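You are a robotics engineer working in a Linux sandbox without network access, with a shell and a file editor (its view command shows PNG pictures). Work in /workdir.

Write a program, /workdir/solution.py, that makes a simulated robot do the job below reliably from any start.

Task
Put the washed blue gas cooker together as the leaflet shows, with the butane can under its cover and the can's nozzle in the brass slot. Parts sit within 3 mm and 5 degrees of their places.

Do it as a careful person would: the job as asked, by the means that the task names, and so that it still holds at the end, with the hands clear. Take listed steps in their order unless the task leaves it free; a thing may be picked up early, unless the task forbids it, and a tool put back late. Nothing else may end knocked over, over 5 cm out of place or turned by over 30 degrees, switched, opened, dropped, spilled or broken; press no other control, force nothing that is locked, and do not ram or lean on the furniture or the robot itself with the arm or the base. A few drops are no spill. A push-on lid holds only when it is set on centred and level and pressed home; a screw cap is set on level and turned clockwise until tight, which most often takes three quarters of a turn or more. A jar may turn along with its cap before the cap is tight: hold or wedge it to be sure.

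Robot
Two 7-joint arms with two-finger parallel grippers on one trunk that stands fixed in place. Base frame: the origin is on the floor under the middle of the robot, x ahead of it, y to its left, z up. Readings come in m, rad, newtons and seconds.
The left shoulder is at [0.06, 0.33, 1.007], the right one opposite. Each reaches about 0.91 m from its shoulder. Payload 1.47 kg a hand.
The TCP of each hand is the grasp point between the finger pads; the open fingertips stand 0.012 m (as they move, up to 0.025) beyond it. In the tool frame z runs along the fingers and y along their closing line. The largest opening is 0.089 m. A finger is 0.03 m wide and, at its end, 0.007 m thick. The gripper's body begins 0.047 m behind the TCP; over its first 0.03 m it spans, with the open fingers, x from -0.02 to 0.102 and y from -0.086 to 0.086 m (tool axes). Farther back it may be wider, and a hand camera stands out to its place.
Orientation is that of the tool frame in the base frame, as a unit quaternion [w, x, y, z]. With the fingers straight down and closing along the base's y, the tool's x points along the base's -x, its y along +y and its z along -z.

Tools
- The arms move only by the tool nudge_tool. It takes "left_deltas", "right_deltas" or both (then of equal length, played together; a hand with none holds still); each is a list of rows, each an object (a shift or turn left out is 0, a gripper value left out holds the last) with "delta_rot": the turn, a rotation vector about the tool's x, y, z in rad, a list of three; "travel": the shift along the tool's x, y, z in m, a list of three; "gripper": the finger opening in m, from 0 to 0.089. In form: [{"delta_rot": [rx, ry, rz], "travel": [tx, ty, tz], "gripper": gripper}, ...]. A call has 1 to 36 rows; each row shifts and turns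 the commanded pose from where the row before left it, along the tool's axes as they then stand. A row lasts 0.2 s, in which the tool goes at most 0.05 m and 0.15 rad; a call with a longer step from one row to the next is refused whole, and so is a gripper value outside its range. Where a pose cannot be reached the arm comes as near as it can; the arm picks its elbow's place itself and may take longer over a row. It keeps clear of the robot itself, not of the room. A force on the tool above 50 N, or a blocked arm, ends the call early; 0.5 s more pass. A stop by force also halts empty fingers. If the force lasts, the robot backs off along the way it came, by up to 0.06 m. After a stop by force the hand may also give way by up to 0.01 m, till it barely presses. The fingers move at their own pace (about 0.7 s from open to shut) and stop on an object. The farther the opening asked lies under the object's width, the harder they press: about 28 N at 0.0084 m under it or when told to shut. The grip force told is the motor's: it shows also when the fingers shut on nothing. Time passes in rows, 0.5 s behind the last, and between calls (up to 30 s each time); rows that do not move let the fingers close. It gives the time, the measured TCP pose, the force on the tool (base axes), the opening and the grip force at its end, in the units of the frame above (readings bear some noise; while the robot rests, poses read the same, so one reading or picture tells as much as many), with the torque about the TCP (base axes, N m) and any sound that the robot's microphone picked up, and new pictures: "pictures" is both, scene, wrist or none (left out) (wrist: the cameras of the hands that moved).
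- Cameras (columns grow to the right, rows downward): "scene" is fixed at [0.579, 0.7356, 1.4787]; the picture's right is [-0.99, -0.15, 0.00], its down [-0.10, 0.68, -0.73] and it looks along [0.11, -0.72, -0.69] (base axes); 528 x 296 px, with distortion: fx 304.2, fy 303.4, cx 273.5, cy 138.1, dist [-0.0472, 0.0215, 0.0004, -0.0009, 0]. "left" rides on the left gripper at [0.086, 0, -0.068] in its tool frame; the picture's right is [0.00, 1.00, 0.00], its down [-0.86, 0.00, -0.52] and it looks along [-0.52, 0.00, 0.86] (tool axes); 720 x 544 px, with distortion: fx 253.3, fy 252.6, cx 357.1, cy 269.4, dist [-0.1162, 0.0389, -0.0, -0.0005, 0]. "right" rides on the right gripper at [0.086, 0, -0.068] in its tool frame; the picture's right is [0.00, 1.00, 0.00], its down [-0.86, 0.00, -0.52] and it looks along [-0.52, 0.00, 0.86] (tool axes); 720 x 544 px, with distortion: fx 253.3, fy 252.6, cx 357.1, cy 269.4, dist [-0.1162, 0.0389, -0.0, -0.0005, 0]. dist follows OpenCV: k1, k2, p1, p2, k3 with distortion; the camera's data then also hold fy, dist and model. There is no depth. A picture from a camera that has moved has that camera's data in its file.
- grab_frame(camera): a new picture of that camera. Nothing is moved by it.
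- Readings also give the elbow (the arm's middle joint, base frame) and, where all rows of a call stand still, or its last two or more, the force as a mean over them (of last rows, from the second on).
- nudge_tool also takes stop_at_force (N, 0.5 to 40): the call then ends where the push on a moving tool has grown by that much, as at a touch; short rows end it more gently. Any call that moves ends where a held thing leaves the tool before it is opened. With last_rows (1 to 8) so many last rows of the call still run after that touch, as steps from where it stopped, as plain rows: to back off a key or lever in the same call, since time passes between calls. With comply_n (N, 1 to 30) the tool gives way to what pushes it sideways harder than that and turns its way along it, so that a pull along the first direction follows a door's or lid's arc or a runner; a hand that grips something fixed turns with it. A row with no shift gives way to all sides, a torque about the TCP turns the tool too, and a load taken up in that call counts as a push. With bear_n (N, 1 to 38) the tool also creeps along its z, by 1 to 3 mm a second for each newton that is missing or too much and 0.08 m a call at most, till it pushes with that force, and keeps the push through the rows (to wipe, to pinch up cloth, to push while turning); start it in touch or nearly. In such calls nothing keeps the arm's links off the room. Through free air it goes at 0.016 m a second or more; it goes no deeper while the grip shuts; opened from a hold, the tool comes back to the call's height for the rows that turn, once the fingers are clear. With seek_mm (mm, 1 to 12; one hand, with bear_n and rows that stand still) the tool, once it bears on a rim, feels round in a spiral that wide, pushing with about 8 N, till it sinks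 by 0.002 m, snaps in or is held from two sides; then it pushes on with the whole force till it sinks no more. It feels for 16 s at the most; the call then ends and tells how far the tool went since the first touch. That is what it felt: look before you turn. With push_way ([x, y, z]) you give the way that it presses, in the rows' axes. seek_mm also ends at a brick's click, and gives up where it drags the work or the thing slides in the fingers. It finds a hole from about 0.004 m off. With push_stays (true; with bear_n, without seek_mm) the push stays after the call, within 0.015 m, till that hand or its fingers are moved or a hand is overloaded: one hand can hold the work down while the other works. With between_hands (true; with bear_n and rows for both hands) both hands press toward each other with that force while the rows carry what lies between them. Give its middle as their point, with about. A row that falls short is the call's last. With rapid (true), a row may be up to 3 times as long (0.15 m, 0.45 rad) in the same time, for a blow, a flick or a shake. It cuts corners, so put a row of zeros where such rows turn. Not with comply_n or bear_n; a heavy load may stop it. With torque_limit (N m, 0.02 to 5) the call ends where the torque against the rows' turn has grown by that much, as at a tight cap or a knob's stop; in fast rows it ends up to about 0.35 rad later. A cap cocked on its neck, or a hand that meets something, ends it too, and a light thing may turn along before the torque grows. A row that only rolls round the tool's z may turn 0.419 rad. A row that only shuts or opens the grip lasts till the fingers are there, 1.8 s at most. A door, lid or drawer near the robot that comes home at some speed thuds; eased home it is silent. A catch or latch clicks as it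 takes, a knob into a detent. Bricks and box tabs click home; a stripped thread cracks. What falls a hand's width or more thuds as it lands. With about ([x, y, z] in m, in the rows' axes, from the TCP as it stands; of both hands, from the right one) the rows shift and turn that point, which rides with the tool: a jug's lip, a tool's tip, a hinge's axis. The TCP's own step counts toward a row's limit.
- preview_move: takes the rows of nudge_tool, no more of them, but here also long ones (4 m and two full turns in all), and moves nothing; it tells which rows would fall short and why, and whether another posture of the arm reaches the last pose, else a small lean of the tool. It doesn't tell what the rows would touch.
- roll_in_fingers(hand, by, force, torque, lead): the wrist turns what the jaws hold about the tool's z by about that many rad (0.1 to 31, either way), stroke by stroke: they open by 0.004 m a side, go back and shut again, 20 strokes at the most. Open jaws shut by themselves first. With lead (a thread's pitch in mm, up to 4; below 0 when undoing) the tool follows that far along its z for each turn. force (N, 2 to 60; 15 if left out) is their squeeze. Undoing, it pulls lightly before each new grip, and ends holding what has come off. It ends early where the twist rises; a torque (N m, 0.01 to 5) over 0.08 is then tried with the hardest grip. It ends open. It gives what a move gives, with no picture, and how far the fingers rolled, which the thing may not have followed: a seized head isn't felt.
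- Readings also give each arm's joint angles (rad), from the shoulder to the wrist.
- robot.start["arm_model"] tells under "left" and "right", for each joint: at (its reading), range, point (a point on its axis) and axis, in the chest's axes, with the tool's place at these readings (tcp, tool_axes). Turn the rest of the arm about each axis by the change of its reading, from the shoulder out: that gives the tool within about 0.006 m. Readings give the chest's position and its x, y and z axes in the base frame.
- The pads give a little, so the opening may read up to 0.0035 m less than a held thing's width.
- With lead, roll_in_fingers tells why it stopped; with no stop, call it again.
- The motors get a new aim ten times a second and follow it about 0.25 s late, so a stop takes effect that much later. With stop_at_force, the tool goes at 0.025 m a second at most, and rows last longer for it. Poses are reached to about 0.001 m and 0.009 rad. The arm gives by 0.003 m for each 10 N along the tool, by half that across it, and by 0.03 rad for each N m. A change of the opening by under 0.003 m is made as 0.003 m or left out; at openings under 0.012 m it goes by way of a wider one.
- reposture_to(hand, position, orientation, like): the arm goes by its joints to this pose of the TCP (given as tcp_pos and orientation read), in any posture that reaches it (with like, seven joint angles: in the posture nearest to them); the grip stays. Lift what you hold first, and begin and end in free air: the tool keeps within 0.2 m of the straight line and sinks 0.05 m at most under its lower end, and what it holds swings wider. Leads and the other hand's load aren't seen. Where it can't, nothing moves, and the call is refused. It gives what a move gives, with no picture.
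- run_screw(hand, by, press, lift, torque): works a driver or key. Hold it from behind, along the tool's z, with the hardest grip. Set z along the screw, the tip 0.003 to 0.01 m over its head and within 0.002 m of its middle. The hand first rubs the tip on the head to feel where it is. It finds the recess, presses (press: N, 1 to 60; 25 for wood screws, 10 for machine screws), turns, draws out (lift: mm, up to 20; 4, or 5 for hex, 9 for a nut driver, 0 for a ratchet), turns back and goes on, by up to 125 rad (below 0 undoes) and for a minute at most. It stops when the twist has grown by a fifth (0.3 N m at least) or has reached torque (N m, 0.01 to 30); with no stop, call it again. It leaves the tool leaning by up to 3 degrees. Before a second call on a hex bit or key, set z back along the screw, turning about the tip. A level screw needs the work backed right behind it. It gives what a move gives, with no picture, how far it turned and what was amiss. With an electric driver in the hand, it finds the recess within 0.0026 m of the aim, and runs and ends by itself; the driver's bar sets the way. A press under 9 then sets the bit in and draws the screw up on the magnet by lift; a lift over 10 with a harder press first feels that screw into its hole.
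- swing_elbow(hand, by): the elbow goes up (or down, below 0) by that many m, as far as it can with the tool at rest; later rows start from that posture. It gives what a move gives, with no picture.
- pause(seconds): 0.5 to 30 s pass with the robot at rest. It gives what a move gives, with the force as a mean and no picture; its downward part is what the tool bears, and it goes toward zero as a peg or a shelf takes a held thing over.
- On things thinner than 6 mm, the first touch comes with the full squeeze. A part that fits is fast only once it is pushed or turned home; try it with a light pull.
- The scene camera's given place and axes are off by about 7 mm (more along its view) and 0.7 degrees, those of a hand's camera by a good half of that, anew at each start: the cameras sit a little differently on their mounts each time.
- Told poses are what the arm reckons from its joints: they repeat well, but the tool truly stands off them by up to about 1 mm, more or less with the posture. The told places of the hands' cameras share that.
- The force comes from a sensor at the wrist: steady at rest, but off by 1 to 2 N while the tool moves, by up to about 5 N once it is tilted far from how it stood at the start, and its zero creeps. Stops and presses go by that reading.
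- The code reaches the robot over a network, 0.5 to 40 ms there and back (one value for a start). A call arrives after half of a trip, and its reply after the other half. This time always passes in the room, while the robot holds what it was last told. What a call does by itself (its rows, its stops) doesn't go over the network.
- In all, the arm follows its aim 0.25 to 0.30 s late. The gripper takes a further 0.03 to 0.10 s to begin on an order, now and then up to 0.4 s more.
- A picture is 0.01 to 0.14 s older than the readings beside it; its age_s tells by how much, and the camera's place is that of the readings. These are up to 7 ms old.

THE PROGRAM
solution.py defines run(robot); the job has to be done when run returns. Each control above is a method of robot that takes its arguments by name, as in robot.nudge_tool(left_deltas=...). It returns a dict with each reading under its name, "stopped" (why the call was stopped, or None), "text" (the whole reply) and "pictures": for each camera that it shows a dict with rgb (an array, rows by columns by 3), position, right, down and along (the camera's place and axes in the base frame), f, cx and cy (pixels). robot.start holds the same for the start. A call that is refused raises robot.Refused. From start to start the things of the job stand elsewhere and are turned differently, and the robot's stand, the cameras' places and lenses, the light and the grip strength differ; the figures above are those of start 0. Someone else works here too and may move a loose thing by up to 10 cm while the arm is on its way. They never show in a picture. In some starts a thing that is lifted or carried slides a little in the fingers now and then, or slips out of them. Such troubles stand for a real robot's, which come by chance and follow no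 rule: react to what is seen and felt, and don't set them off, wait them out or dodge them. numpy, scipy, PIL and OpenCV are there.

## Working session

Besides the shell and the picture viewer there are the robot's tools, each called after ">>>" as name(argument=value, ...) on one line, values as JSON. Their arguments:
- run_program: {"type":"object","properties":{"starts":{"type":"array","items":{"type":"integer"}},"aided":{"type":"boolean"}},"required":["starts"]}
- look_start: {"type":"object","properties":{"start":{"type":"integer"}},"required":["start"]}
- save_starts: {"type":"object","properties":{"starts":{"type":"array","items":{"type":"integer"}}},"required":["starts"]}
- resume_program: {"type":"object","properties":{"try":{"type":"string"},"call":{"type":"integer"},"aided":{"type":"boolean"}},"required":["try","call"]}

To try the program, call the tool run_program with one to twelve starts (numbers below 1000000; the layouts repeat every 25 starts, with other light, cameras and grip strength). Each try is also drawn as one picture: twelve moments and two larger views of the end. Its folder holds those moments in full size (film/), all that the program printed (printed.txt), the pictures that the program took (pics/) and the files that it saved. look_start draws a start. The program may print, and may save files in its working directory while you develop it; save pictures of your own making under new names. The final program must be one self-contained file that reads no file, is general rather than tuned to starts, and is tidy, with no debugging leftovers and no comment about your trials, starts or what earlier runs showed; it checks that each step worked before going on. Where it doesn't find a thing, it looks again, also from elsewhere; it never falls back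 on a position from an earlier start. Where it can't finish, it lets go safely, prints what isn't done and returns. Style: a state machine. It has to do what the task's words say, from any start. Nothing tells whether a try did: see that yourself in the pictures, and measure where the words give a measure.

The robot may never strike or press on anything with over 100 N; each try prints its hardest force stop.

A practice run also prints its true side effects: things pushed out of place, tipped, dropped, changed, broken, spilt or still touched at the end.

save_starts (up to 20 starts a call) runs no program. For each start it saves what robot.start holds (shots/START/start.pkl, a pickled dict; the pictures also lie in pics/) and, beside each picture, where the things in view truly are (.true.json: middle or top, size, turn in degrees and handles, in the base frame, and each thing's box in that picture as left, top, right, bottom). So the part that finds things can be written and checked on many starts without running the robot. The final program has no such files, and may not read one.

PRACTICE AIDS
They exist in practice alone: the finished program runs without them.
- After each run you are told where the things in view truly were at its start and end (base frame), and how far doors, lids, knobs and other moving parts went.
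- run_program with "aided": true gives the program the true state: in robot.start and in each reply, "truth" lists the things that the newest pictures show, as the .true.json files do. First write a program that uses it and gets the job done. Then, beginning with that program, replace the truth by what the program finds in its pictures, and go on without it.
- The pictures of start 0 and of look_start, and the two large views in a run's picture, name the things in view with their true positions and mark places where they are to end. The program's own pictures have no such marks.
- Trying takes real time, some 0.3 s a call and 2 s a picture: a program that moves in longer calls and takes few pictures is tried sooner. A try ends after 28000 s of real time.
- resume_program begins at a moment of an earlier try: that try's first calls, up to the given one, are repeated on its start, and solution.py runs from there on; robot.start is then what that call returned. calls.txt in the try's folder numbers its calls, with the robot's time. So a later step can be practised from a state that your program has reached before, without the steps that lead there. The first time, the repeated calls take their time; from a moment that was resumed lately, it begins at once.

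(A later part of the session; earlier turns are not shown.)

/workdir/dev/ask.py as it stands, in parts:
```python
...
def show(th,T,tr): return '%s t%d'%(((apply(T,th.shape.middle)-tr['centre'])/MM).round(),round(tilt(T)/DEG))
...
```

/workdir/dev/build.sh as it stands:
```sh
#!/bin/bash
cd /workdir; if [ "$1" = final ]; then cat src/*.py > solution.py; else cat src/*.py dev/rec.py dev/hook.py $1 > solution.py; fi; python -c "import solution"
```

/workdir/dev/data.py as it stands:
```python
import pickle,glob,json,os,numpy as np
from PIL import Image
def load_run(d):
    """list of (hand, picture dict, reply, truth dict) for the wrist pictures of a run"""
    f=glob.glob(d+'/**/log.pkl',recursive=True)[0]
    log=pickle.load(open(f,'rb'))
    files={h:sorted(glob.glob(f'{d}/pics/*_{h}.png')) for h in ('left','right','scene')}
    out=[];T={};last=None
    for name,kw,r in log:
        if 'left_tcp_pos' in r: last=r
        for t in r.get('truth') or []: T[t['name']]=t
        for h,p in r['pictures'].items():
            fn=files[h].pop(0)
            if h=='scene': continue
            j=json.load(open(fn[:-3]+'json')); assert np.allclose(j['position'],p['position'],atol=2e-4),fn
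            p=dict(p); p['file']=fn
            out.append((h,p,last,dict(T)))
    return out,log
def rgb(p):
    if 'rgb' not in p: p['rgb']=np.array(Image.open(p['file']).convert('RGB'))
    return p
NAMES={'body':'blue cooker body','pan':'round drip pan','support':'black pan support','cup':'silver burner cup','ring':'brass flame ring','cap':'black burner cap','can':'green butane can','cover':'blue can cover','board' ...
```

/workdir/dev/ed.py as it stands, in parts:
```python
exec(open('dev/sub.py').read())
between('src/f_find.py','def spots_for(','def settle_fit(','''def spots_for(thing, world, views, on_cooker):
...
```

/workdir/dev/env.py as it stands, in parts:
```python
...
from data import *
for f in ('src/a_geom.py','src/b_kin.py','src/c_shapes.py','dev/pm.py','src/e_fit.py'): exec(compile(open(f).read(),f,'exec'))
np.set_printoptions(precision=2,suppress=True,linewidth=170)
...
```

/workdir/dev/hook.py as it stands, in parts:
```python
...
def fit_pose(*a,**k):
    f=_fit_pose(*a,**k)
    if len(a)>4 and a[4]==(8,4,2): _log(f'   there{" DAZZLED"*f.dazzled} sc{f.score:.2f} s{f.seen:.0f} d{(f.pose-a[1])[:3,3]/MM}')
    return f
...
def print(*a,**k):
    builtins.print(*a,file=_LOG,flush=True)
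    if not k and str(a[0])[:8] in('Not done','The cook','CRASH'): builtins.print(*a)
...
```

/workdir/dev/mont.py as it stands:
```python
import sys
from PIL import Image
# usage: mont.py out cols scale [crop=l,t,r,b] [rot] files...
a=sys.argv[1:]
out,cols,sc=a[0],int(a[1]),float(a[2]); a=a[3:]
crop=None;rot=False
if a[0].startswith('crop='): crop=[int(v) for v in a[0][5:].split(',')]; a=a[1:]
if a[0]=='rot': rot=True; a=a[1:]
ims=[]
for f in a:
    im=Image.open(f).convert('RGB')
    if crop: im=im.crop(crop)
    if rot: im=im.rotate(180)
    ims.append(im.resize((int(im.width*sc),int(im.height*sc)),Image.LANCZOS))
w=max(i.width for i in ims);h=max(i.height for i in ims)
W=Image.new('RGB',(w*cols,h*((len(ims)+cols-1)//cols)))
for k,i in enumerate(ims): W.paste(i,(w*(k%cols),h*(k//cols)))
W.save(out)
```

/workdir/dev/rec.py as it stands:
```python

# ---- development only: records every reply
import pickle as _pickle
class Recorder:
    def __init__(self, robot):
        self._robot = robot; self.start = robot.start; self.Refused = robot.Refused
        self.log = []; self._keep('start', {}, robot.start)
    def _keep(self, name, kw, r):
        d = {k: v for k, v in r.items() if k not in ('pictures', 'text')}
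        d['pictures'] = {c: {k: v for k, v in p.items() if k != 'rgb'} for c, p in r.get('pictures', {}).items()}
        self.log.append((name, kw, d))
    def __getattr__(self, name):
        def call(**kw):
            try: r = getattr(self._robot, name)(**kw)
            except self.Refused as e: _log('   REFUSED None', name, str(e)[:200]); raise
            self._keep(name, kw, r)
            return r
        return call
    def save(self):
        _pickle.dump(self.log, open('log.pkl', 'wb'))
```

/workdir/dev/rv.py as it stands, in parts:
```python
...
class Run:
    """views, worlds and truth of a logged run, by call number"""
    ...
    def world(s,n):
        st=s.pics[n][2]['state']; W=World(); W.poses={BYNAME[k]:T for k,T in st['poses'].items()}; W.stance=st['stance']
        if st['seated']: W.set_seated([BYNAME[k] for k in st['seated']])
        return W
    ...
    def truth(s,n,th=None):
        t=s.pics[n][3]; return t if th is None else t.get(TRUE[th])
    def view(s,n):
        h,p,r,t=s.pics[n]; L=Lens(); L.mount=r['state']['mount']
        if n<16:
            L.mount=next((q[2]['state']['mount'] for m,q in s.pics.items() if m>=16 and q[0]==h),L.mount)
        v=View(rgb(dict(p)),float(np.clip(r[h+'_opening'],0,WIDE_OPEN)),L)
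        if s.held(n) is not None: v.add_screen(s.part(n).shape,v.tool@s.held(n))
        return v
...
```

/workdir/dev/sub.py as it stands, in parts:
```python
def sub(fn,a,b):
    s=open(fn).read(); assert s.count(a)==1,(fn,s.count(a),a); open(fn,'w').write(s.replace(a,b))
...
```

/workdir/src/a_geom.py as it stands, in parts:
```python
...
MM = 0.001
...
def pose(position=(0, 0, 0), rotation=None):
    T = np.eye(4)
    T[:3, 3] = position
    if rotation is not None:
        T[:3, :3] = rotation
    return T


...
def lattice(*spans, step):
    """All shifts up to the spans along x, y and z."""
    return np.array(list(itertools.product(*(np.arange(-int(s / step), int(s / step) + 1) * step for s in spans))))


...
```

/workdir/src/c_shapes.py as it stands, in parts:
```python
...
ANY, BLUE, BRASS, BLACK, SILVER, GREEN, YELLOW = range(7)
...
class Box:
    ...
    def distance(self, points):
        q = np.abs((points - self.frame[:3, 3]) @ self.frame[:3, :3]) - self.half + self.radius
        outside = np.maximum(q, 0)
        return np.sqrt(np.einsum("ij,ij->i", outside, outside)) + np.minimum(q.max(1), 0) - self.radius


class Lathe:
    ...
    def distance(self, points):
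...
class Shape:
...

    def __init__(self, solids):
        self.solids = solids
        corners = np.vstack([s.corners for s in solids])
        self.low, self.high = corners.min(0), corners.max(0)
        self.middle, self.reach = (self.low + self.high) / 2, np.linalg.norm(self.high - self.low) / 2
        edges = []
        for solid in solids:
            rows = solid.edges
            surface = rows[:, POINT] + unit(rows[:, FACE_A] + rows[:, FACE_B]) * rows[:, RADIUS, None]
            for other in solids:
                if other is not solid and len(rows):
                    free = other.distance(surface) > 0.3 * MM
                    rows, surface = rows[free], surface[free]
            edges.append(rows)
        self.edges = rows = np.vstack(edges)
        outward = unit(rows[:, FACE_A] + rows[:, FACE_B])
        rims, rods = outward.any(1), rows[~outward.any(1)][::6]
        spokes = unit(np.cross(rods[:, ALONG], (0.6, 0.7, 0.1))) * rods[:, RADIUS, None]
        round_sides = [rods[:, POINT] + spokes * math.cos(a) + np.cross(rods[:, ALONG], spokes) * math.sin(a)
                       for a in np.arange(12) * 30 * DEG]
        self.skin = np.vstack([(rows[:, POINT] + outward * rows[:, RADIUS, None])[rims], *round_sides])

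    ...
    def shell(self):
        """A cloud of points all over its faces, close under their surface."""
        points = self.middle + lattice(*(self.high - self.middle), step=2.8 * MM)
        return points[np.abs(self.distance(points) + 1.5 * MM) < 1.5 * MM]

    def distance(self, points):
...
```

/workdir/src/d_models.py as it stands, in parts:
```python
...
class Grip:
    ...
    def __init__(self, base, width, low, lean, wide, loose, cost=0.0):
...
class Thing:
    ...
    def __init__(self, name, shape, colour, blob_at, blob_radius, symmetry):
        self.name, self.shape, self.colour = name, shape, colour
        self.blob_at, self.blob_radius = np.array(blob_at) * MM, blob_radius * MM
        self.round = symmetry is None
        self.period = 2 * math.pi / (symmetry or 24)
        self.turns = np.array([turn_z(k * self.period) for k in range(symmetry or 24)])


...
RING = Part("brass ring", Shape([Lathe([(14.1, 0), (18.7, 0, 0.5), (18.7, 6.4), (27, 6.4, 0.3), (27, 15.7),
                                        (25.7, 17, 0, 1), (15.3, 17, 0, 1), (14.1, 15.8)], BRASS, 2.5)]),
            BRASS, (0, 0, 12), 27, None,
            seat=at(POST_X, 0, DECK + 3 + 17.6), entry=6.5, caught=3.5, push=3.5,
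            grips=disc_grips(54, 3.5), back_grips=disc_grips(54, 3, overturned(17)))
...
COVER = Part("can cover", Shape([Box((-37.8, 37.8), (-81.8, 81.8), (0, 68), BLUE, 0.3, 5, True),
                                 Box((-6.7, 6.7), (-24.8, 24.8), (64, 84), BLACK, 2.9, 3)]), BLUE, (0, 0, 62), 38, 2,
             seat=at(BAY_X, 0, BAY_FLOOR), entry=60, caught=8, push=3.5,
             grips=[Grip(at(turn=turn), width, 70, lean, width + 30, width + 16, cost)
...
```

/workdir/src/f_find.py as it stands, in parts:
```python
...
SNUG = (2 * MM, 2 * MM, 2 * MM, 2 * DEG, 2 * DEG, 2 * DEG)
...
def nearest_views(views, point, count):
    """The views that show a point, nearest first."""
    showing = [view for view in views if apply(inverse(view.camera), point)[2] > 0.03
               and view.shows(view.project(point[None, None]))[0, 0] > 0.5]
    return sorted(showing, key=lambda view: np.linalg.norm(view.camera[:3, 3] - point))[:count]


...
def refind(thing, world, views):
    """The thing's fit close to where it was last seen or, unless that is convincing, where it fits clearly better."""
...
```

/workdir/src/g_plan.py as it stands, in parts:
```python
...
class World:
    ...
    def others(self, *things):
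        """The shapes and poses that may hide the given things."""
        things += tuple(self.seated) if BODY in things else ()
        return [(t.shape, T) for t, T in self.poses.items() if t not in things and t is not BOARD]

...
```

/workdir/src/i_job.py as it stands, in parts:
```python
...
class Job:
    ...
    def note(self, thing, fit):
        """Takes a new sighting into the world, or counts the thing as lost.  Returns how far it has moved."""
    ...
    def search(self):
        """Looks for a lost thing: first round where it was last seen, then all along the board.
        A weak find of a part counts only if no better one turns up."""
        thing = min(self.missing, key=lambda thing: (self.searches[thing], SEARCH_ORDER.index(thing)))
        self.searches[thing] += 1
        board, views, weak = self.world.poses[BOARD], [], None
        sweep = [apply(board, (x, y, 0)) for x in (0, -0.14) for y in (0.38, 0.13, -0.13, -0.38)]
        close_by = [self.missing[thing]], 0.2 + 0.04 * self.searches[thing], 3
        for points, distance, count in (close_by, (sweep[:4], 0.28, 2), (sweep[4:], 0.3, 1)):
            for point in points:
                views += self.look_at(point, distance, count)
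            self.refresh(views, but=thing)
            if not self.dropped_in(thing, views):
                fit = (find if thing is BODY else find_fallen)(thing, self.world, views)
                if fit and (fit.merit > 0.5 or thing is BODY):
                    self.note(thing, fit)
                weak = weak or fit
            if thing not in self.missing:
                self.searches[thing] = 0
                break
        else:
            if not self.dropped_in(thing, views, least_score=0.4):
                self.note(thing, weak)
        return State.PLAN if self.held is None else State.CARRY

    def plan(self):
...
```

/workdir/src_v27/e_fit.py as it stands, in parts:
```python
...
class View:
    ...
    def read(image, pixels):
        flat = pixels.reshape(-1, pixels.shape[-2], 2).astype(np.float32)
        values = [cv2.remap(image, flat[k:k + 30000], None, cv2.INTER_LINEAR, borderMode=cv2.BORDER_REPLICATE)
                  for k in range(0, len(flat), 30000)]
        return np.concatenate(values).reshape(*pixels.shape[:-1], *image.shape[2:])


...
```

>>> run_program(starts=[3003,3004,3005,3006,3007,3008], aided=true)

```text
start 3003: the program ran to its end; ended at 1618 s after 886 calls; force stops 0; side effects: none; picture: runs/044_start3003/film.png
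truly, at the start (base frame, m): blue cooker body middle [0.593, -0.021, 0.793], turned -91.0 degrees; round drip pan middle [0.68, 0.213, 0.76], turned -91.0 degrees; black pan support middle [0.67, -0.257, 0.78], turned -91.0 degrees; silver burner cup middle [0.449, 0.167, 0.764], turned 79.0 degrees; brass flame ring middle [0.533, 0.317, 0.76], turned 89.0 degrees; black burner cap middle [0.524, 0.431, 0.754], turned -127.0 degrees; green butane can middle [0.452, -0.246, 0.82], turned 77.0 degrees; blue can cover middle [0.578, -0.391, 0.794], turned -91.0 degrees; yellow prep board middle [0.602, -0.021, 0.746], turned -91.0 degrees
truly, at the end (base frame, m): blue cooker body middle [0.593, -0.021, 0.793], turned -91.0 degrees; round drip pan middle [0.603, 0.02, 0.826], turned -101.0 degrees; black pan support middle [0.604, 0.021, 0.849], turned -1.0 degrees; silver burner cup middle [0.603, 0.02, 0.833], turned 55.0 degrees; brass flame ring middle [0.603, 0.02, 0.847], turned 40.0 degrees; black burner cap middle [0.603, 0.02, 0.857], turned 149.0 degrees; blue can cover middle [0.6, -0.11, 0.82], turned -91.0 degrees
The cooker is put together.

start 3004: the program ran to its end; ended at 989 s after 528 calls; force stops 0; side effects: none; picture: runs/044_start3004/film.png
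truly, at the start (base frame, m): blue cooker body middle [0.679, 0.008, 0.793], turned 88.0 degrees; round drip pan middle [0.785, 0.225, 0.76], turned -90.0 degrees; black pan support middle [0.78, -0.245, 0.78], turned -90.0 degrees; silver burner cup middle [0.553, 0.358, 0.764], turned -176.0 degrees; brass flame ring middle [0.661, 0.264, 0.76], turned -87.0 degrees; black burner cap middle [0.653, 0.383, 0.759], turned 30.0 degrees; green butane can middle [0.665, -0.187, 0.82], turned 12.0 degrees; blue can cover middle [0.69, -0.42, 0.794], turned 150.0 degrees
truly, at the end (base frame, m): blue cooker body middle [0.679, 0.008, 0.793], turned 88.0 degrees; round drip pan middle [0.669, -0.035, 0.826], turned -122.0 degrees; black pan support middle [0.67, -0.034, 0.849], turned -2.0 degrees; silver burner cup middle [0.668, -0.034, 0.833], turned 57.0 degrees; brass flame ring middle [0.668, -0.035, 0.847], turned -168.0 degrees; black burner cap middle [0.669, -0.035, 0.857], turned -128.0 degrees; blue can cover middle [0.674, 0.096, 0.82], turned 88.0 degrees
The cooker is put together.

start 3005: the program ran to its end; ended at 1274 s after 663 calls; force stops 0; side effects: none; picture: runs/044_start3005/film.png
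truly, at the start (base frame, m): blue cooker body middle [0.651, -0.11, 0.793], turned -90.0 degrees; round drip pan middle [0.735, 0.125, 0.76], turned -90.0 degrees; black pan support middle [0.742, -0.343, 0.78], turned 81.0 degrees; silver burner cup middle [0.503, -0.081, 0.764], turned 83.0 degrees; brass flame ring middle [0.538, 0.154, 0.76], turned -102.0 degrees; black burner cap middle [0.719, 0.27, 0.759], turned -65.0 degrees; green butane can middle [0.503, -0.165, 0.82], turned -9.0 degrees; blue can cover middle [0.567, -0.46, 0.794], turned -142.0 degrees; yellow prep board middle [0.66, -0.11, 0.746], turned -90.0 degrees
truly, at the end (base frame, m): blue cooker body middle [0.651, -0.11, 0.793], turned -90.0 degrees; round drip pan middle [0.661, -0.068, 0.826], turned -109.0 degrees; black pan support middle [0.66, -0.066, 0.849], turned 90.0 degrees; silver burner cup middle [0.66, -0.068, 0.833], turned 63.0 degrees; brass flame ring middle [0.66, -0.067, 0.847], turned -129.0 degrees; black burner cap middle [0.66, -0.067, 0.857], turned -96.0 degrees; blue can cover middle [0.66, -0.197, 0.82], turned -90.0 degrees
The cooker is put together.

start 3006: the program ran to its end; ended at 1954 s after 948 calls; force stops 0; side effects: none; picture: runs/044_start3006/film.png
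truly, at the start (base frame, m): blue cooker body middle [0.675, 0.03, 0.793], turned 1.0 degrees; round drip pan middle [0.768, 0.287, 0.76], turned -91.0 degrees; black pan support middle [0.754, -0.183, 0.78], turned -91.0 degrees; silver burner cup middle [0.555, 0.247, 0.764], turned 84.0 degrees; brass flame ring middle [0.653, 0.348, 0.76], turned 75.0 degrees; black burner cap middle [0.607, 0.44, 0.759], turned -16.0 degrees; green butane can middle [0.579, -0.175, 0.82], turned 146.0 degrees; blue can cover middle [0.758, -0.352, 0.794], turned -109.0 degrees; yellow prep board middle [0.688, 0.053, 0.746], turned -91.0 degrees
truly, at the end (base frame, m): blue cooker body middle [0.655, 0.031, 0.793], turned -1.0 degrees; round drip pan middle [0.613, 0.041, 0.826], turned -120.0 degrees; black pan support middle [0.612, 0.041, 0.849], turned -91.0 degrees; silver burner cup middle [0.613, 0.041, 0.833], turned 65.0 degrees; brass flame ring middle [0.614, 0.041, 0.847], turned 47.0 degrees; black burner cap middle [0.614, 0.041, 0.857], turned -52.0 degrees; green butane can middle [0.743, 0.033, 0.81], turned 179.0 degrees; blue can cover middle [0.743, -0.079, 0.831], turned -179.0 degrees; yellow prep board middle [0.688, 0.053, 0.746], turned -91.0 degrees
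Not done: can cover

start 3007: the program ran to its end; ended at 1099 s after 739 calls; force stops 0; side effects: stove2 can on the floor; picture: runs/044_start3007/film.png
truly, at the start (base frame, m): blue cooker body middle [0.601, -0.01, 0.793], turned -90.0 degrees; round drip pan middle [0.652, 0.22, 0.76], turned 104.0 degrees; black pan support middle [0.68, -0.245, 0.78], turned -90.0 degrees; silver burner cup middle [0.429, 0.157, 0.761], turned -102.0 degrees; brass flame ring middle [0.623, 0.392, 0.76], turned 106.0 degrees; black burner cap middle [0.537, 0.421, 0.759], turned 117.0 degrees; green butane can middle [0.531, -0.227, 0.82], turned -41.0 degrees; blue can cover middle [0.501, -0.394, 0.794], turned 92.0 degrees; yellow prep board middle [0.61, -0.01, 0.746], turned -90.0 degrees
truly, at the end (base frame, m): blue cooker body middle [0.601, -0.01, 0.793], turned -90.0 degrees; round drip pan middle [0.611, 0.031, 0.826], turned 90.0 degrees; black pan support middle [0.61, 0.032, 0.849], turned -90.0 degrees; silver burner cup middle [0.61, 0.032, 0.833], turned 153.0 degrees; brass flame ring middle [0.611, 0.031, 0.847], turned 123.0 degrees; black burner cap middle [0.61, 0.031, 0.857], turned 82.0 degrees; green butane can middle [1.074, -1.445, 0.028], turned 24.0 degrees; blue can cover middle [0.501, -0.394, 0.794], turned 92.0 degrees
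Not done: butane can, can cover

start 3008: the program ran to its end; ended at 918 s after 503 calls; force stops 0; side effects: none; picture: runs/044_start3008/film.png
truly, at the start (base frame, m): blue cooker body middle [0.651, -0.06, 0.793], turned -90.0 degrees; round drip pan middle [0.735, 0.175, 0.76], turned -90.0 degrees; black pan support middle [0.73, -0.295, 0.78], turned -90.0 degrees; silver burner cup middle [0.575, 0.12, 0.764], turned -90.0 degrees; brass flame ring middle [0.55, 0.218, 0.76], turned 143.0 degrees; black burner cap middle [0.548, 0.333, 0.759], turned -62.0 degrees; green butane can middle [0.566, -0.24, 0.82], turned -172.0 degrees; blue can cover middle [0.716, -0.463, 0.794], turned -113.0 degrees
truly, at the end (base frame, m): blue cooker body middle [0.651, -0.06, 0.793], turned -90.0 degrees; round drip pan middle [0.661, -0.018, 0.826], turned -114.0 degrees; black pan support middle [0.66, -0.016, 0.849], turned -90.0 degrees; silver burner cup middle [0.66, -0.018, 0.833], turned -102.0 degrees; brass flame ring middle [0.66, -0.017, 0.847], turned -168.0 degrees; black burner cap middle [0.661, -0.017, 0.857], turned 35.0 degrees; green butane can middle [0.656, -0.149, 0.81], turned 90.0 degrees; blue can cover middle [0.659, -0.147, 0.82], turned -90.0 degrees
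The cooker is put together.
```

```bash
cd /workdir; for s in 3003 3005 3006 3007; do echo == $s; grep -E "RIG|SEARCH|APPROACH|HAND_OVER|PUT_ASIDE|Setback|in place|CRASH| find .* m0" runs/044_start$s/dev.log | sed -e 's/err\[.*\] yaw[^ ]*//' -e 's/ at\[.*\]//' -e 's/(<Lie.//' -e 's/: .>,)//' -e 's/ spot=False//' | tr -s ' ' | uniq | tr '\n' ';' | cut -c1-2600; echo; done; python dev/mont.py v/a.png 3 0.6 $(ls runs/044_start3006/pics/*.png | tail -6)
```

```text
== 3003
 find cooker body () m0.72 s1047 tilt0.0/0; find can cover () m0.77 s331 tilt0.4/0; find butane can () m0.80 s574 tilt0.3/0; find drip pan () m0.71 s682 tilt0.0/0; find pan support () m0.79 s797 tilt0.0/0; find brass ring () m0.78 s458 tilt0.0/0; find black cap () m0.61 s306 tilt28.9/29; find silver cup () m0.71 s580 tilt0.0/0;#15 APPROACH drip pan left cost0.2 lean0;The drip pan is in place.;#46 APPROACH silver cup right cost0.1 lean0;The silver cup is in place.;#88 APPROACH brass ring left cost0.4 lean0; RIG let go brass ring [-1.8 39. 0. ] at [601.1 58.9 859.6];#123 SEARCH; find brass ring PUT_OUT m0.38 s440 tilt45.5/45; find brass ring TOPPLED m0.38 s440 tilt45.5/45; find brass ring PROPPED m0.39 s440 tilt45.3/45; find brass ring PUT_OUT m0.46 s594 tilt45.0/45; find brass ring TOPPLED m0.46 s594 tilt45.0/45; find brass ring PROPPED m0.46 s590 tilt45.0/45; find brass ring PUT_OUT m0.46 s594 tilt45.0/45; find brass ring TOPPLED m0.46 s594 tilt45.0/45; find brass ring PROPPED m0.46 s590 tilt45.0/45;#207 APPROACH brass ring left cost1.2 lean75;#214 SEARCH; find brass ring PUT_OUT m0.41 s440 tilt45.2/45; find brass ring TOPPLED m0.41 s440 tilt45.2/45; find brass ring PROPPED m0.41 s440 tilt45.1/45; find brass ring PUT_OUT m0.44 s488 tilt45.0/45; find brass ring TOPPLED m0.44 s488 tilt45.0/45; find brass ring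 PROPPED m0.44 s490 tilt44.9/45; find brass ring PUT_OUT m0.44 s488 tilt45.0/45; find brass ring TOPPLED m0.44 s488 tilt45.0/45; find brass ring PROPPED m0.44 s490 tilt44.9/45;#301 APPROACH brass ring left cost1.2 lean75;#308 SEARCH; find brass ring PUT_OUT m0.49 s421 tilt44.7/45; find brass ring TOPPLED m0.49 s421 tilt44.7/45; find brass ring PROPPED m0.49 s422 tilt44.6/45; find brass ring PUT_OUT m0.41 s416 tilt44.2/45; find brass ring TOPPLED m0.41 s416 tilt44.2/45; find brass ring PROPPED m0.44 s422 tilt44.1/45; find brass ring PUT_OUT m0.41 s416 tilt44.2/45; find brass ring TOPPLED m0.41 s416 tilt44.2/45; find brass ring PROPPED m0.44 s422 tilt44.1/45;#395 APPROACH brass ring left cost1.2 lean75;#401 SEARCH; find brass ring PUT_OUT m0.47 s436 tilt46.9/45; find brass ring TOPPLED m0.47 s436 tilt46.9/45; find brass ring PROPPED m0.47 s438 tilt46.5/45; find brass ring PUT_OUT m0.48 s503 tilt45.0/45; find brass ring TOPPLED m0.48 s503 tilt45.0/45; find brass ring PROPPED m0.49 s501 tilt45.0/45; find brass ring PUT_OUT m0.45 s495 tilt45.3/45; find brass ring TOPPLED m0.45 s495 tilt45.3/45; find brass ring PROPPED m0.46 s496 tilt45.1/45;#483 APPROACH brass ring left cost1.2 lean77;The brass ring is in place.;#513 APPROACH black cap left cost0.5 lean29; 

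== 3005
 find cooker body () m0.63 s984 tilt0.0/0; find can cover () m0.71 s318 tilt0.0/0; find butane can () m0.71 s736 tilt0.2/0; find drip pan () m0.71 s730 tilt0.0/0; find pan support () m0.71 s805 tilt0.0/0; find brass ring () m0.73 s628 tilt0.0/0; find black cap () m0.77 s390 tilt0.0/0; find silver cup () m0.71 s636 tilt0.0/0;#15 APPROACH drip pan left cost0.2 lean0;The drip pan is in place.;#46 APPROACH silver cup right cost0.2 lean15; RIG let go silver cup [-35.8 13.2 0. ] at [624.7 -55.6 846.3];#83 SEARCH; find silver cup PUT_OUT m0.68 s476 tilt1.1/0; find silver cup TOPPLED m0.68 s476 tilt1.1/0;#98 APPROACH silver cup left cost1.1 lean16;The silver cup is in place.;#147 APPROACH brass ring right cost0.4 lean0;The brass ring is in place.;#180 APPROACH black cap left cost0.6 lean15;The black cap is in place.;#214 APPROACH pan support right cost0.0 lean0; RIG let go pan support [ 54.4 -75.9 0. ] at [ 716.2 -142.4 868.1];#251 SEARCH; find pan support PUT_OUT m0.73 s976 tilt9.1/9; find pan support TOPPLED m0.73 s976 tilt9.1/9;#268 APPROACH pan support right cost0.0 lean9;The pan support is in place.;#297 APPROACH butane can right cost0.9 lean75;The butane can is in place.;#338 APPROACH can cover right cost0.0 lean0; RIG let go can cover [-19. -50.4 0. ] at [ 641.1 -247.4 884. ];#370 SEARCH; find can cover PROPPED m0.70 s385 tilt153.0/153;#382 APPROACH can cover right cost0.0 lean27; find can cover TOPPLED m0.43 s150 tilt179.1/153;#397 HAND_OVER;#431 SEARCH; find cooker body () m0.68 s500 tilt0.0/0;#478 SEARCH; find cooker body () m0.67 s495 tilt0.0/0;#529 SEARCH; find cooker body () m0.68 s500 tilt0.0/0;#583 SEARCH; find cooker body () m0.70 s496 tilt0.0/0;The can cover is in place.;

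== 3006
 find cooker body () m0.65 s1072 tilt0.0/0; find can cover () m0.72 s260 tilt0.0/0; find butane can () m0.74 s710 tilt0.0/0; find drip pan () m0.76 s744 tilt0.0/0; find pan support () m0.86 s1308 tilt0.0/0; find brass ring () m0.75 s315 tilt0.0/0; find black cap () m0.73 s170 tilt0.0/0; find silver cup () m0.80 s480 tilt0.0/0;#15 APPROACH drip pan left cost0.2 lean0;Setback in LIFT: the part has left the hand.;#33 SEARCH; find drip pan PUT_OUT m0.81 s579 tilt0.0/0; find drip pan TOPPLED m0.81 s579 tilt0.0/0;#48 APPROACH drip pan left cost0.2 lean0; RIG let go drip pan [29.7 31.7 0. ] at [663.9 69.7 848.1];#81 SEARCH; find drip pan PUT_OUT m0.83 s580 tilt9.4/10; find drip pan TOPPLED m0.83 s580 tilt9.4/10;#96 APPROACH drip pan left cost0.2 lean9;The drip pan is in place.;#122 APPROACH cooker body left cost0.6 lean0 spot=True;#139 APPROACH silver cup left cost0.1 lean0;Setback in LIFT: the part has left the hand.;#157 SEARCH; find silver cup PUT_OUT m0.82 s474 tilt0.0/0; find silver cup TOPPLED m0.82 s474 tilt0.0/0;#169 APPROACH silver cup left cost0.1 lean0; RIG let go silver cup [-28. 37. 0.] at [585.6 78.3 848.4];#202 SEARCH; find silver cup PUT_OUT m0.74 s469 tilt1.0/0; find silver cup TOPPLED m0.74 s469 tilt1.0/0;#217 APPROACH silver cup right cost0.9 lean29;The silver cup is in place.;#251 APPROACH brass ring left cost0.4 lean0;The brass ring is in place.;#284 APPROACH black cap left cost0.5 lean0;Setback in CARRY: the part has left the hand.;#304 SEARCH; find black cap PUT_OUT m0.78 s312 tilt0.0/0; find black cap TOPPLED m0.78 s312 tilt0.0/0;#319 APPROACH black cap left cost0.5 lean0;The black cap is in place.;#359 APPROACH pan support right cost0.0 lean0;The pan support is in place.;#393 APPROACH butane can right cost2.9 lean30;Setback in CARRY: the part has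 left the hand.;#415 SEARCH; find butane can PUT_OUT m0.84 s488 tilt0.0/0; find butane can TOPPLED m0.84 s488 tilt0.0/0;#437 APPROACH butane can right cost2.9 lean30; find cooker body PUT_OUT m0.41 s351 tilt1.6/0;The butane can is in place.;#483 APPROACH can cover right cost1.6 lean30; RIG let go can cover [ -1. -120. 0.] at [742.2 -81. 884.5];#522 SEARCH;#613 SEARCH;#697 SEARCH;#779 SEARCH;#864 SEARCH;

== 3007
 find cooker body () m0.72 s1124 tilt0.0/0; find can cover () m0.74 s484 tilt0.0/0; find butane can () m0.76 s563 tilt0.0/0; find drip pan () m0.74 s628 tilt0.0/0; find pan support () m0.87 s939 tilt0.0/0; find brass ring () m0.72 s313 tilt1.3/0; find black cap () m0.69 s302 tilt0.0/0; find silver cup () m0.76 s441 tilt59.9/59;#15 APPROACH drip pan left cost0.2 lean0;The drip pan is in place.;#43 APPROACH silver cup right cost0.3 lean45;The silver cup is in place.;#79 APPROACH brass ring left cost0.4 lean1; RIG let go brass ring [-15.3 73.5 0. ] at [595. 104.8 848.9];#115 SEARCH; find brass ring PUT_OUT m0.66 s420 tilt180.0/180; find brass ring TOPPLED m0.67 s419 tilt180.0/180;#127 APPROACH brass ring left cost0.0 lean0;#143 HAND_OVER;The brass ring is in place.;#178 APPROACH black cap left cost0.5 lean0;The black cap is in place.;#209 APPROACH pan support right cost0.0 lean0;The pan support is in place.;#244 APPROACH butane can right cost0.7 lean75; RIG let go butane can [-27. -38.6 0. ] at [ 579.8 -136.4 855.7];#277 SEARCH;#374 SEARCH;#469 SEARCH;#558 SEARCH;#648 SEARCH;
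```

View /workdir/v/a.png

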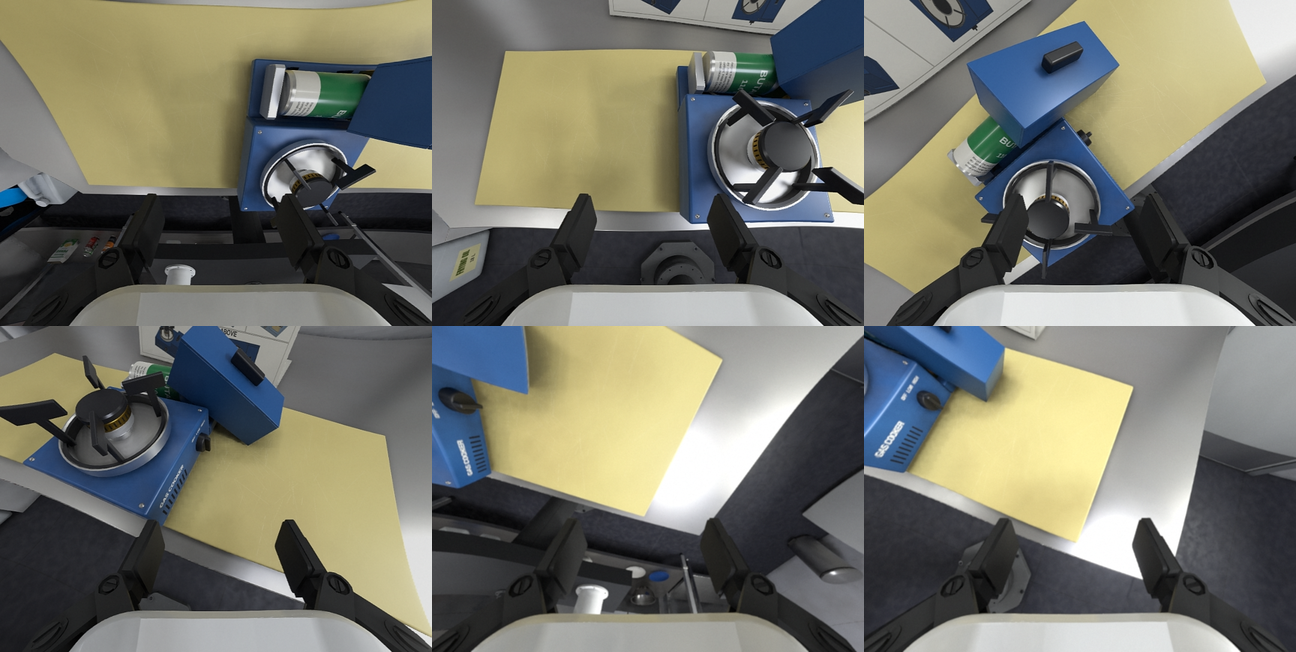

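```bash
cd /workdir && awk '/^#397 HAND_OVER/,/^#529/' runs/044_start3005/dev.log | grep -v "hop $" | cut -c1-140 | head -48; awk '/^#207 APPROACH/,/^#214 SEARCH/' runs/044_start3003/dev.log | cut -c1-150; ls runs/044_start3005/pics | grep png | tail -62 | head -14 | tr '\n' ' '; cat > dev/ask2.py <<'EOF'
exec(open('dev/ask.py').read())
R=Run('runs/044_start3003')
ns=list(R.pics)
for n0 in (207,301,395,483):
    n=next(m for m in ns if m>n0); W=R.world(n); v=R.view(n); tr=R.truth(n,RING)
    f=fit_pose(RING.shape,W.poses[RING],[v],W.others(RING),(4,2),SNUG); prev=[R.view(m) for m in ns if m<n0][-15:]
    near=nearest_views(prev,W.poses[RING][:3,3],2); g=refind(RING,W,[v]+near)
    print(n,R.pics[n][0],'%.2f %.0f'%(f.score,f.seen),show(RING,f.pose,tr),g and ('%.2f'%g.merit,show(RING,g.pose,tr)))
EOF
python dev/ask2.py
```

```text
#397 HAND_OVER
   held m0.64 s86 change[-0. -0. -0.][ 0.1  0.1 -0. ] err[ 0.1 -0.8  0. ] yaw-1.2 tilt89.7/90
   held m0.40 s104 change[-2.1  0.1  0.4][0.1 0.  0.6] err[ 1.6 -0.1 -2.2] yaw-0.6 tilt89.8/90
#418 CARRY
   held m0.61 s104 change[-0.1  0.1  0.1][ 0.1 -0.  -0.2] err[ 3.6 -0.1  0.5] yaw-0.7 tilt0.4/0
   cooker sc0.21 s150 moved[-0.   0.8  0.2] err[0.1 1.7 0.1] yaw-0.2 tilt0.0/0
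#423 LOCATE
   held m0.54 s104 change[-0.   0.1 -0. ][-0.2 -0.   0.1] err[-0.7  0.4 -2.1] yaw-0.2 tilt64.8/65
   held m0.40 s104 change[ 0.3  0.1 -0.3][ 0.2 -0.   0.1] err[ 0.6 -0.8 -1.5] yaw0.1 tilt100.0/100
   cooker sc0.00 s0 moved[0.  0.  0.2] err[ 0.1  0.9 -0. ] yaw-0.0 tilt0.0/0
   find cooker body (<Lie.PUT_OUT: 0>,) None
   refind cooker body None
#431 CARRY
#431 SEARCH
   held m0.53 s104 change[-0.2  0.2  0.1][-0.2 -0.1 -0.2] err[-0.6  0.2 -2.3] yaw-0.2 tilt64.7/65
   held m0.46 s104 change[-0.2 -0.   0.3][-0.4 -0.3 -0.4] err[ 1.  -0.6 -2.7] yaw0.3 tilt99.5/100
   held m0.37 s104 change[ 0.2 -0.  -0.2][0.2 0.3 0.4] err[-0.  -1.3 -1.9] yaw0.3 tilt100.1/100
   find cooker body () None
   held m0.48 s104 change[-0.3 -0.   0.3][ 0. -0.  0.] err[ 2.3  0.7 -1.4] yaw-0.2 tilt45.1/45
   held m0.71 s104 change[ 0.1 -0.1  0. ][ 0.   0.1 -0. ] err[ 0.9 -1.3 -2.8] yaw-0.0 tilt99.8/100
   held m0.66 s104 change[ 0.1 -0.1 -0.1][-0.1 -0.   0.1] err[-0.6  0.4 -2.4] yaw-0.1 tilt64.8/65
   held m0.41 s104 change[-0.3  0.   0.1][ 0.  -0.1  0. ] err[ 1.1 -0.4 -3.2] yaw0.2 tilt99.8/100
   held m0.53 s104 change[-0.2 -0.1  0.1][ 0.2 -0.1  0.1] err[ 0.6 -0.5 -3.2] yaw-0.3 tilt84.5/84
   held m0.72 s104 change[-0.1  0.1  0.2][ 0.1  0.  -0.1] err[ 0.7 -0.3 -2.5] yaw0.1 tilt85.0/85
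   held m0.48 s104 change[ 0.   0.  -0.1][-0.2 -0.   0. ] err[ 0.7 -0.  -2.6] yaw0.0 tilt84.8/85
   held m0.42 s104 change[-0.  0. -0.][-0.1 -0.  -0.1] err[ 0.5 -0.7 -2.7] yaw0.0 tilt99.9/100
   find cooker body () m0.68 s500 at[ 661.2 -110.3  751.7] err[ 1.2 -0.3 -0. ] yaw0.2 tilt0.0/0
#466 CARRY
   held m0.59 s104 change[-0.1  0.   0.1][ 0.1 -0.1 -0. ] err[3.2 0.  0.5] yaw0.4 tilt0.1/0
   cooker sc0.34 s162 moved[0.2 1.  0.1] err[1.4 0.7 0.1] yaw0.0 tilt0.0/0
#471 LOCATE
   held m0.54 s104 change[ 0.   0.1 -0. ][-0.1  0.   0.1] err[-0.3  0.8 -2.2] yaw-0.4 tilt64.8/65
   held m0.40 s104 change[ 0.3  0.1 -0.3][ 0.2 -0.   0. ] err[ 0.2 -1.5 -2.1] yaw0.0 tilt99.7/100
   cooker sc0.00 s0 moved[ 0.  0. -0.] err[ 1.2 -0.3 -0. ] yaw0.2 tilt0.0/0
   find cooker body (<Lie.PUT_OUT: 0>,) None
   refind cooker body None
#478 CARRY
#478 SEARCH
   held m0.53 s104 change[-0.2  0.1  0.1][-0.2 -0.  -0.2] err[-0.8  0.1 -1.7] yaw-0.2 tilt64.5/64
   held m0.48 s106 change[-0.2 -0.   0.3][-0.4 -0.2 -0.4] err[ 1.4 -0.2 -2.1] yaw0.0 tilt99.2/99
   held m0.37 s104 change[ 0.2 -0.1 -0.2][0.2 0.2 0.4] err[ 0.9 -0.5 -2.7] yaw0.1 tilt99.6/100
   find cooker body () None
   held m0.49 s104 change[-0.3 -0.   0.3][ 0.  -0.1 -0. ] err[ 2.   0.9 -1.7] yaw-0.1 tilt44.8/45
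   held m0.72 s104 change[ 0.1 -0.1  0. ][0.1 0.1 0.1] err[ 0.6 -0.7 -3.4] yaw-0.0 tilt99.6/99
   held m0.66 s104 change[ 0.1 -0.1 -0.1][-0.1  0.   0.1] err[-0.8  0.3 -2.7] yaw-0.2 tilt64.9/65
   held m0.41 s104 change[-0.2 -0.   0. ][ 0.1 -0.1  0. ] err[ 1.  -0.6 -3.5] yaw0.1 tilt99.6/99
   held m0.54 s104 change[-0.1 -0.1  0.1][ 0.2 -0.   0. ] err[ 0.4 -0.5 -3. ] yaw-0.0 tilt84.6/85
   held m0.72 s106 change[-0.1  0.   0.1][ 0.1 -0.  -0. ] err[ 0.3 -0.7 -2.8] yaw-0.1 tilt84.2/84
#207 APPROACH brass ring left cost1.2 lean75 spot=False
   #211 hop 
   find brass ring (<Lie.PUT_OUT: 0>,) None
   refind brass ring None
#214 PLAN
#214 SEARCH
463_left.png 469_left.png 473_left.png 477_left.png 480_left.png 483_left.png 488_left.png 491_left.png 494_left.png 497_left.png 500_left.png 504_left.png 507_left.png 511_left.png 214 left 0.43 140 [ 1.  1. -0.] t46 ('0.44', '[ 1.  0. -0.] t45')
308 left 0.45 140 [ 1.  1. -0.] t46 ('0.39', '[ 1.  0. -1.] t45')
401 left 0.43 138 [ 1.  1. -0.] t45 ('0.39', '[ 1.  0. -1.] t44')
490 left 0.47 139 [ 0.  0. -1.] t47 ('0.40', '[ 1.  0. -1.] t45')
```

```bash
cd /workdir && python - <<'EOF'
exec(open('dev/sub.py').read())
sub('src/c_shapes.py','''    def __init__(self, solids):
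        self.solids = solids
''','''    def __init__(self, solids, hollow=False):
        self.solids, self.hollow = solids, hollow
''')
sub('src/c_shapes.py','''        """A cloud of points all over its faces, close under their surface."""
        points = self.middle + lattice(*(self.high - self.middle), step=2.8 * MM)
        return points[np.abs(self.distance(points) + 1.5 * MM) < 1.5 * MM]
''','''        """A cloud of points all over its faces, close under their surface.  A hollow shape has no underside."""
        points = self.middle + lattice(*(self.high - self.middle), step=2.8 * MM)
        points = points[points[:, 2] >= self.low[2] + 3 * MM * self.hollow]
        return points[np.abs(self.distance(points) + 1.5 * MM) < 1.5 * MM]
''')
sub('src/d_models.py','''(64, 84), BLACK, 2.9, 3)]), BLUE, (0, 0, 62), 38, 2,
''','''(64, 84), BLACK, 2.9, 3)], hollow=True),
             BLUE, (0, 0, 62), 38, 2,
''')
sub('src/i_job.py','''                self.note(thing, weak)
''','''                self.note(thing, weak)
                self.glimpses = nearest_views(views, weak.pose[:3, 3], 2) if weak else []
''')
EOF
python dev/ask.py runs/044_start3006 -1 PROPPED | cut -c1-170
```

```text
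Traceback (most recent call last):
  File "/workdir/dev/ask.py", line 12, in <module>
    R,part,ns,tr=cases(sys.argv[1])[int(sys.argv[2])]
                 ~~~~~^^^^^^^^^^^^^
  File "/workdir/dev/ask.py", line 4, in cases
    R=Run(d); out=[]; seen=set()
  File "<string>", line 7, in __init__
  File "/workdir/dev/data.py", line 15, in load_run
    j=json.load(open(fn[:-3]+'json')); assert np.allclose(j['position'],p['position'],atol=2e-4),fn
                                              ~~~~~~~~~~~^^^^^^^^^^^^^^^^^^^^^^^^^^^^^^^^^^^^^^^
AssertionError: runs/044_start3006/pics/1000_left.png
```

```bash
cd /workdir && sed -n 5,20p dev/data.py; sed -i "s/sorted(glob.glob(\([^)]*\)png'))/sorted(glob.glob(\1png'),key=lambda f:(int(f.split('\/')[-1].split('_')[0]),f))/" dev/data.py; sed -n 5,20p dev/data.py | grep sorted; python dev/ask.py runs/044_start3006 -1 PROPPED | cut -c1-170
```

```text
    f=glob.glob(d+'/**/log.pkl',recursive=True)[0]
    log=pickle.load(open(f,'rb'))
    files={h:sorted(glob.glob(f'{d}/pics/*_{h}.png')) for h in ('left','right','scene')}
    out=[];T={};last=None
    for name,kw,r in log:
        if 'left_tcp_pos' in r: last=r
        for t in r.get('truth') or []: T[t['name']]=t
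        for h,p in r['pictures'].items():
            fn=files[h].pop(0)
            if h=='scene': continue
            j=json.load(open(fn[:-3]+'json')); assert np.allclose(j['position'],p['position'],atol=2e-4),fn
            p=dict(p); p['file']=fn
            out.append((h,p,last,dict(T)))
    return out,log
def rgb(p):
    if 'rgb' not in p: p['rgb']=np.array(Image.open(p['file']).convert('RGB'))
    files={h:sorted(glob.glob(f'{d}/pics/*_{h}.png'),key=lambda f:(int(f.split('/')[-1].split('_')[0]),f)) for h in ('left','right','scene')}
can cover [525, 531, 537] [0.743, -0.079, 0.831] 32
   PROPPED [  5. -53.] 7.67 ['[-1. -1.  2.] t36', '[ 2. -1.  2.] t36', '[ -1. -21.  33.] t150']
   PROPPED [45. 75.] 4.18 ['[-3. 40. 27.] t31', '[ 0. 37. 24.] t36', '[ 0. 23. 59.] t150']
   PROPPED [33. 19.] 9.09 ['[ 0. -1.  1.] t36', '[-3. -1.  1.] t31', '[  0. -18.  32.] t150']
   PROPPED [-31.  31.] 8.90 ['[-1. -1.  2.] t36', '[ 2. -1.  2.] t36', '[ -1. -21.  33.] t150']
   PROPPED [33. 55.] 5.50 ['[1. 4. 2.] t94', '[  0.   3. -20.] t144', '[  0.  20. -55.] t30']
     settle [ 0.  2. -2.] t30 free 0.86 [-0.  0. -0.] t32 -> ('m0.82 sc0.92', '[-0.  0. -0.] t32', 1.0)
     settle [ 0. -1.  1.] t36 free 0.86 [-0.  0. -0.] t32 -> ('m0.82 sc0.92', '[-0.  0. -0.] t32', 1.0)
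     settle [-3. -1.  1.] t31 free 0.86 [-0.  0. -0.] t32 -> ('m0.82 sc0.92', '[-0.  0. -0.] t32', 1.0)
```

```bash
cd /workdir && awk 'length>120' src/*.py; dev/build.sh dev/x_askew.py; (nohup python3 dev/sv.py runs/040_* runs/041_* runs/042_* runs/039_* runs/038_* > /tmp/reg.txt 2>&1 &)
```

```text
(no output)
```

>>> run_program(starts=[3006,3009,3010,3011], aided=true)

```text
start 3006: the program ran to its end; ended at 738 s after 403 calls; force stops 0; side effects: none; picture: runs/045_start3006/film.png
truly, at the start (base frame, m): blue cooker body middle [0.675, 0.03, 0.793], turned 1.0 degrees; round drip pan middle [0.768, 0.287, 0.76], turned -91.0 degrees; black pan support middle [0.754, -0.183, 0.78], turned -91.0 degrees; silver burner cup middle [0.555, 0.247, 0.764], turned 84.0 degrees; brass flame ring middle [0.653, 0.348, 0.76], turned 75.0 degrees; black burner cap middle [0.607, 0.44, 0.759], turned -16.0 degrees; green butane can middle [0.579, -0.175, 0.82], turned 146.0 degrees; blue can cover middle [0.758, -0.352, 0.794], turned -109.0 degrees; yellow prep board middle [0.688, 0.053, 0.746], turned -91.0 degrees
truly, at the end (base frame, m): blue cooker body middle [0.675, 0.03, 0.793], turned 1.0 degrees; round drip pan middle [0.633, 0.037, 0.826], turned -133.0 degrees; black pan support middle [0.631, 0.037, 0.849], turned -88.0 degrees; silver burner cup middle [0.633, 0.038, 0.833], turned 74.0 degrees; brass flame ring middle [0.633, 0.037, 0.847], turned 42.0 degrees; black burner cap middle [0.633, 0.037, 0.857], turned -73.0 degrees; green butane can middle [0.579, -0.175, 0.82], turned 146.0 degrees; blue can cover middle [0.758, -0.352, 0.794], turned -109.0 degrees; yellow prep board middle [0.688, 0.053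, 0.746], turned -91.0 degrees; gas cooker leaflet middle [1.021, 0.05, 0.873], turned -98.0 degrees
Not done: butane can, can cover

start 3009: the program ran to its end; ended at 1018 s after 561 calls; force stops 0; side effects: none; picture: runs/045_start3009/film.png
truly, at the start (base frame, m): blue cooker body middle [0.629, -0.068, 0.793], turned 22.0 degrees; round drip pan middle [0.735, 0.175, 0.76], turned -90.0 degrees; black pan support middle [0.73, -0.295, 0.78], turned -90.0 degrees; silver burner cup middle [0.53, 0.206, 0.764], turned -166.0 degrees; brass flame ring middle [0.53, 0.395, 0.755], turned 150.0 degrees; black burner cap middle [0.643, 0.313, 0.759], turned -4.0 degrees; green butane can middle [0.522, -0.268, 0.82], turned -78.0 degrees; blue can cover middle [0.686, -0.468, 0.794], turned 75.0 degrees; yellow prep board middle [0.66, -0.06, 0.746], turned -90.0 degrees
truly, at the end (base frame, m): blue cooker body middle [0.629, -0.068, 0.793], turned 22.0 degrees; round drip pan middle [0.586, -0.076, 0.826], turned -117.0 degrees; black pan support middle [0.585, -0.077, 0.849], turned -60.0 degrees; silver burner cup middle [0.587, -0.076, 0.833], turned 170.0 degrees; brass flame ring middle [0.586, -0.076, 0.847], turned 79.0 degrees; black burner cap middle [0.586, -0.076, 0.857], turned -66.0 degrees; green butane can middle [0.711, -0.033, 0.81], turned -158.0 degrees; blue can cover middle [0.707, -0.027, 0.82], turned -158.0 degrees
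The cooker is put together.

start 3010: the program ran to its end; ended at 801 s after 451 calls; force stops 0; side effects: none; picture: runs/045_start3010/film.png
truly, at the start (base frame, m): blue cooker body middle [0.647, 0.004, 0.793], turned -91.0 degrees; round drip pan middle [0.734, 0.238, 0.76], turned -91.0 degrees; black pan support middle [0.722, -0.232, 0.78], turned -91.0 degrees; silver burner cup middle [0.491, 0.378, 0.76], turned 169.0 degrees; brass flame ring middle [0.541, 0.286, 0.76], turned 37.0 degrees; black burner cap middle [0.607, 0.431, 0.759], turned 34.0 degrees; green butane can middle [0.527, -0.201, 0.82], turned -55.0 degrees; blue can cover middle [0.673, -0.404, 0.794], turned 147.0 degrees
truly, at the end (base frame, m): blue cooker body middle [0.647, 0.004, 0.793], turned -91.0 degrees; round drip pan middle [0.656, 0.045, 0.826], turned -129.0 degrees; black pan support middle [0.656, 0.045, 0.849], turned -91.0 degrees; silver burner cup middle [0.656, 0.045, 0.833], turned 54.0 degrees; brass flame ring middle [0.656, 0.045, 0.847], turned 20.0 degrees; black burner cap middle [0.656, 0.045, 0.857], turned -2.0 degrees; green butane can middle [0.65, -0.083, 0.81], turned -91.0 degrees; blue can cover middle [0.655, -0.085, 0.82], turned -91.0 degrees
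The cooker is put together.

start 3011: the program ran to its end; ended at 941 s after 524 calls; force stops 0; side effects: none; picture: runs/045_start3011/film.png
truly, at the start (base frame, m): blue cooker body middle [0.645, -0.056, 0.793], turned -91.0 degrees; round drip pan middle [0.733, 0.178, 0.76], turned -91.0 degrees; black pan support middle [0.721, -0.292, 0.78], turned -91.0 degrees; silver burner cup middle [0.506, 0.207, 0.764], turned 138.0 degrees; brass flame ring middle [0.566, 0.362, 0.76], turned -14.0 degrees; black burner cap middle [0.672, 0.312, 0.759], turned -7.0 degrees; green butane can middle [0.496, -0.268, 0.82], turned 92.0 degrees; blue can cover middle [0.535, -0.403, 0.794], turned 128.0 degrees
truly, at the end (base frame, m): blue cooker body middle [0.645, -0.056, 0.793], turned -91.0 degrees; round drip pan middle [0.656, -0.013, 0.826], turned -88.0 degrees; black pan support middle [0.656, -0.014, 0.849], turned -91.0 degrees; silver burner cup middle [0.655, -0.014, 0.833], turned 106.0 degrees; brass flame ring middle [0.656, -0.014, 0.847], turned -155.0 degrees; black burner cap middle [0.656, -0.014, 0.857], turned -40.0 degrees; blue can cover middle [0.652, -0.144, 0.82], turned -91.0 degrees
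The cooker is put together.
```

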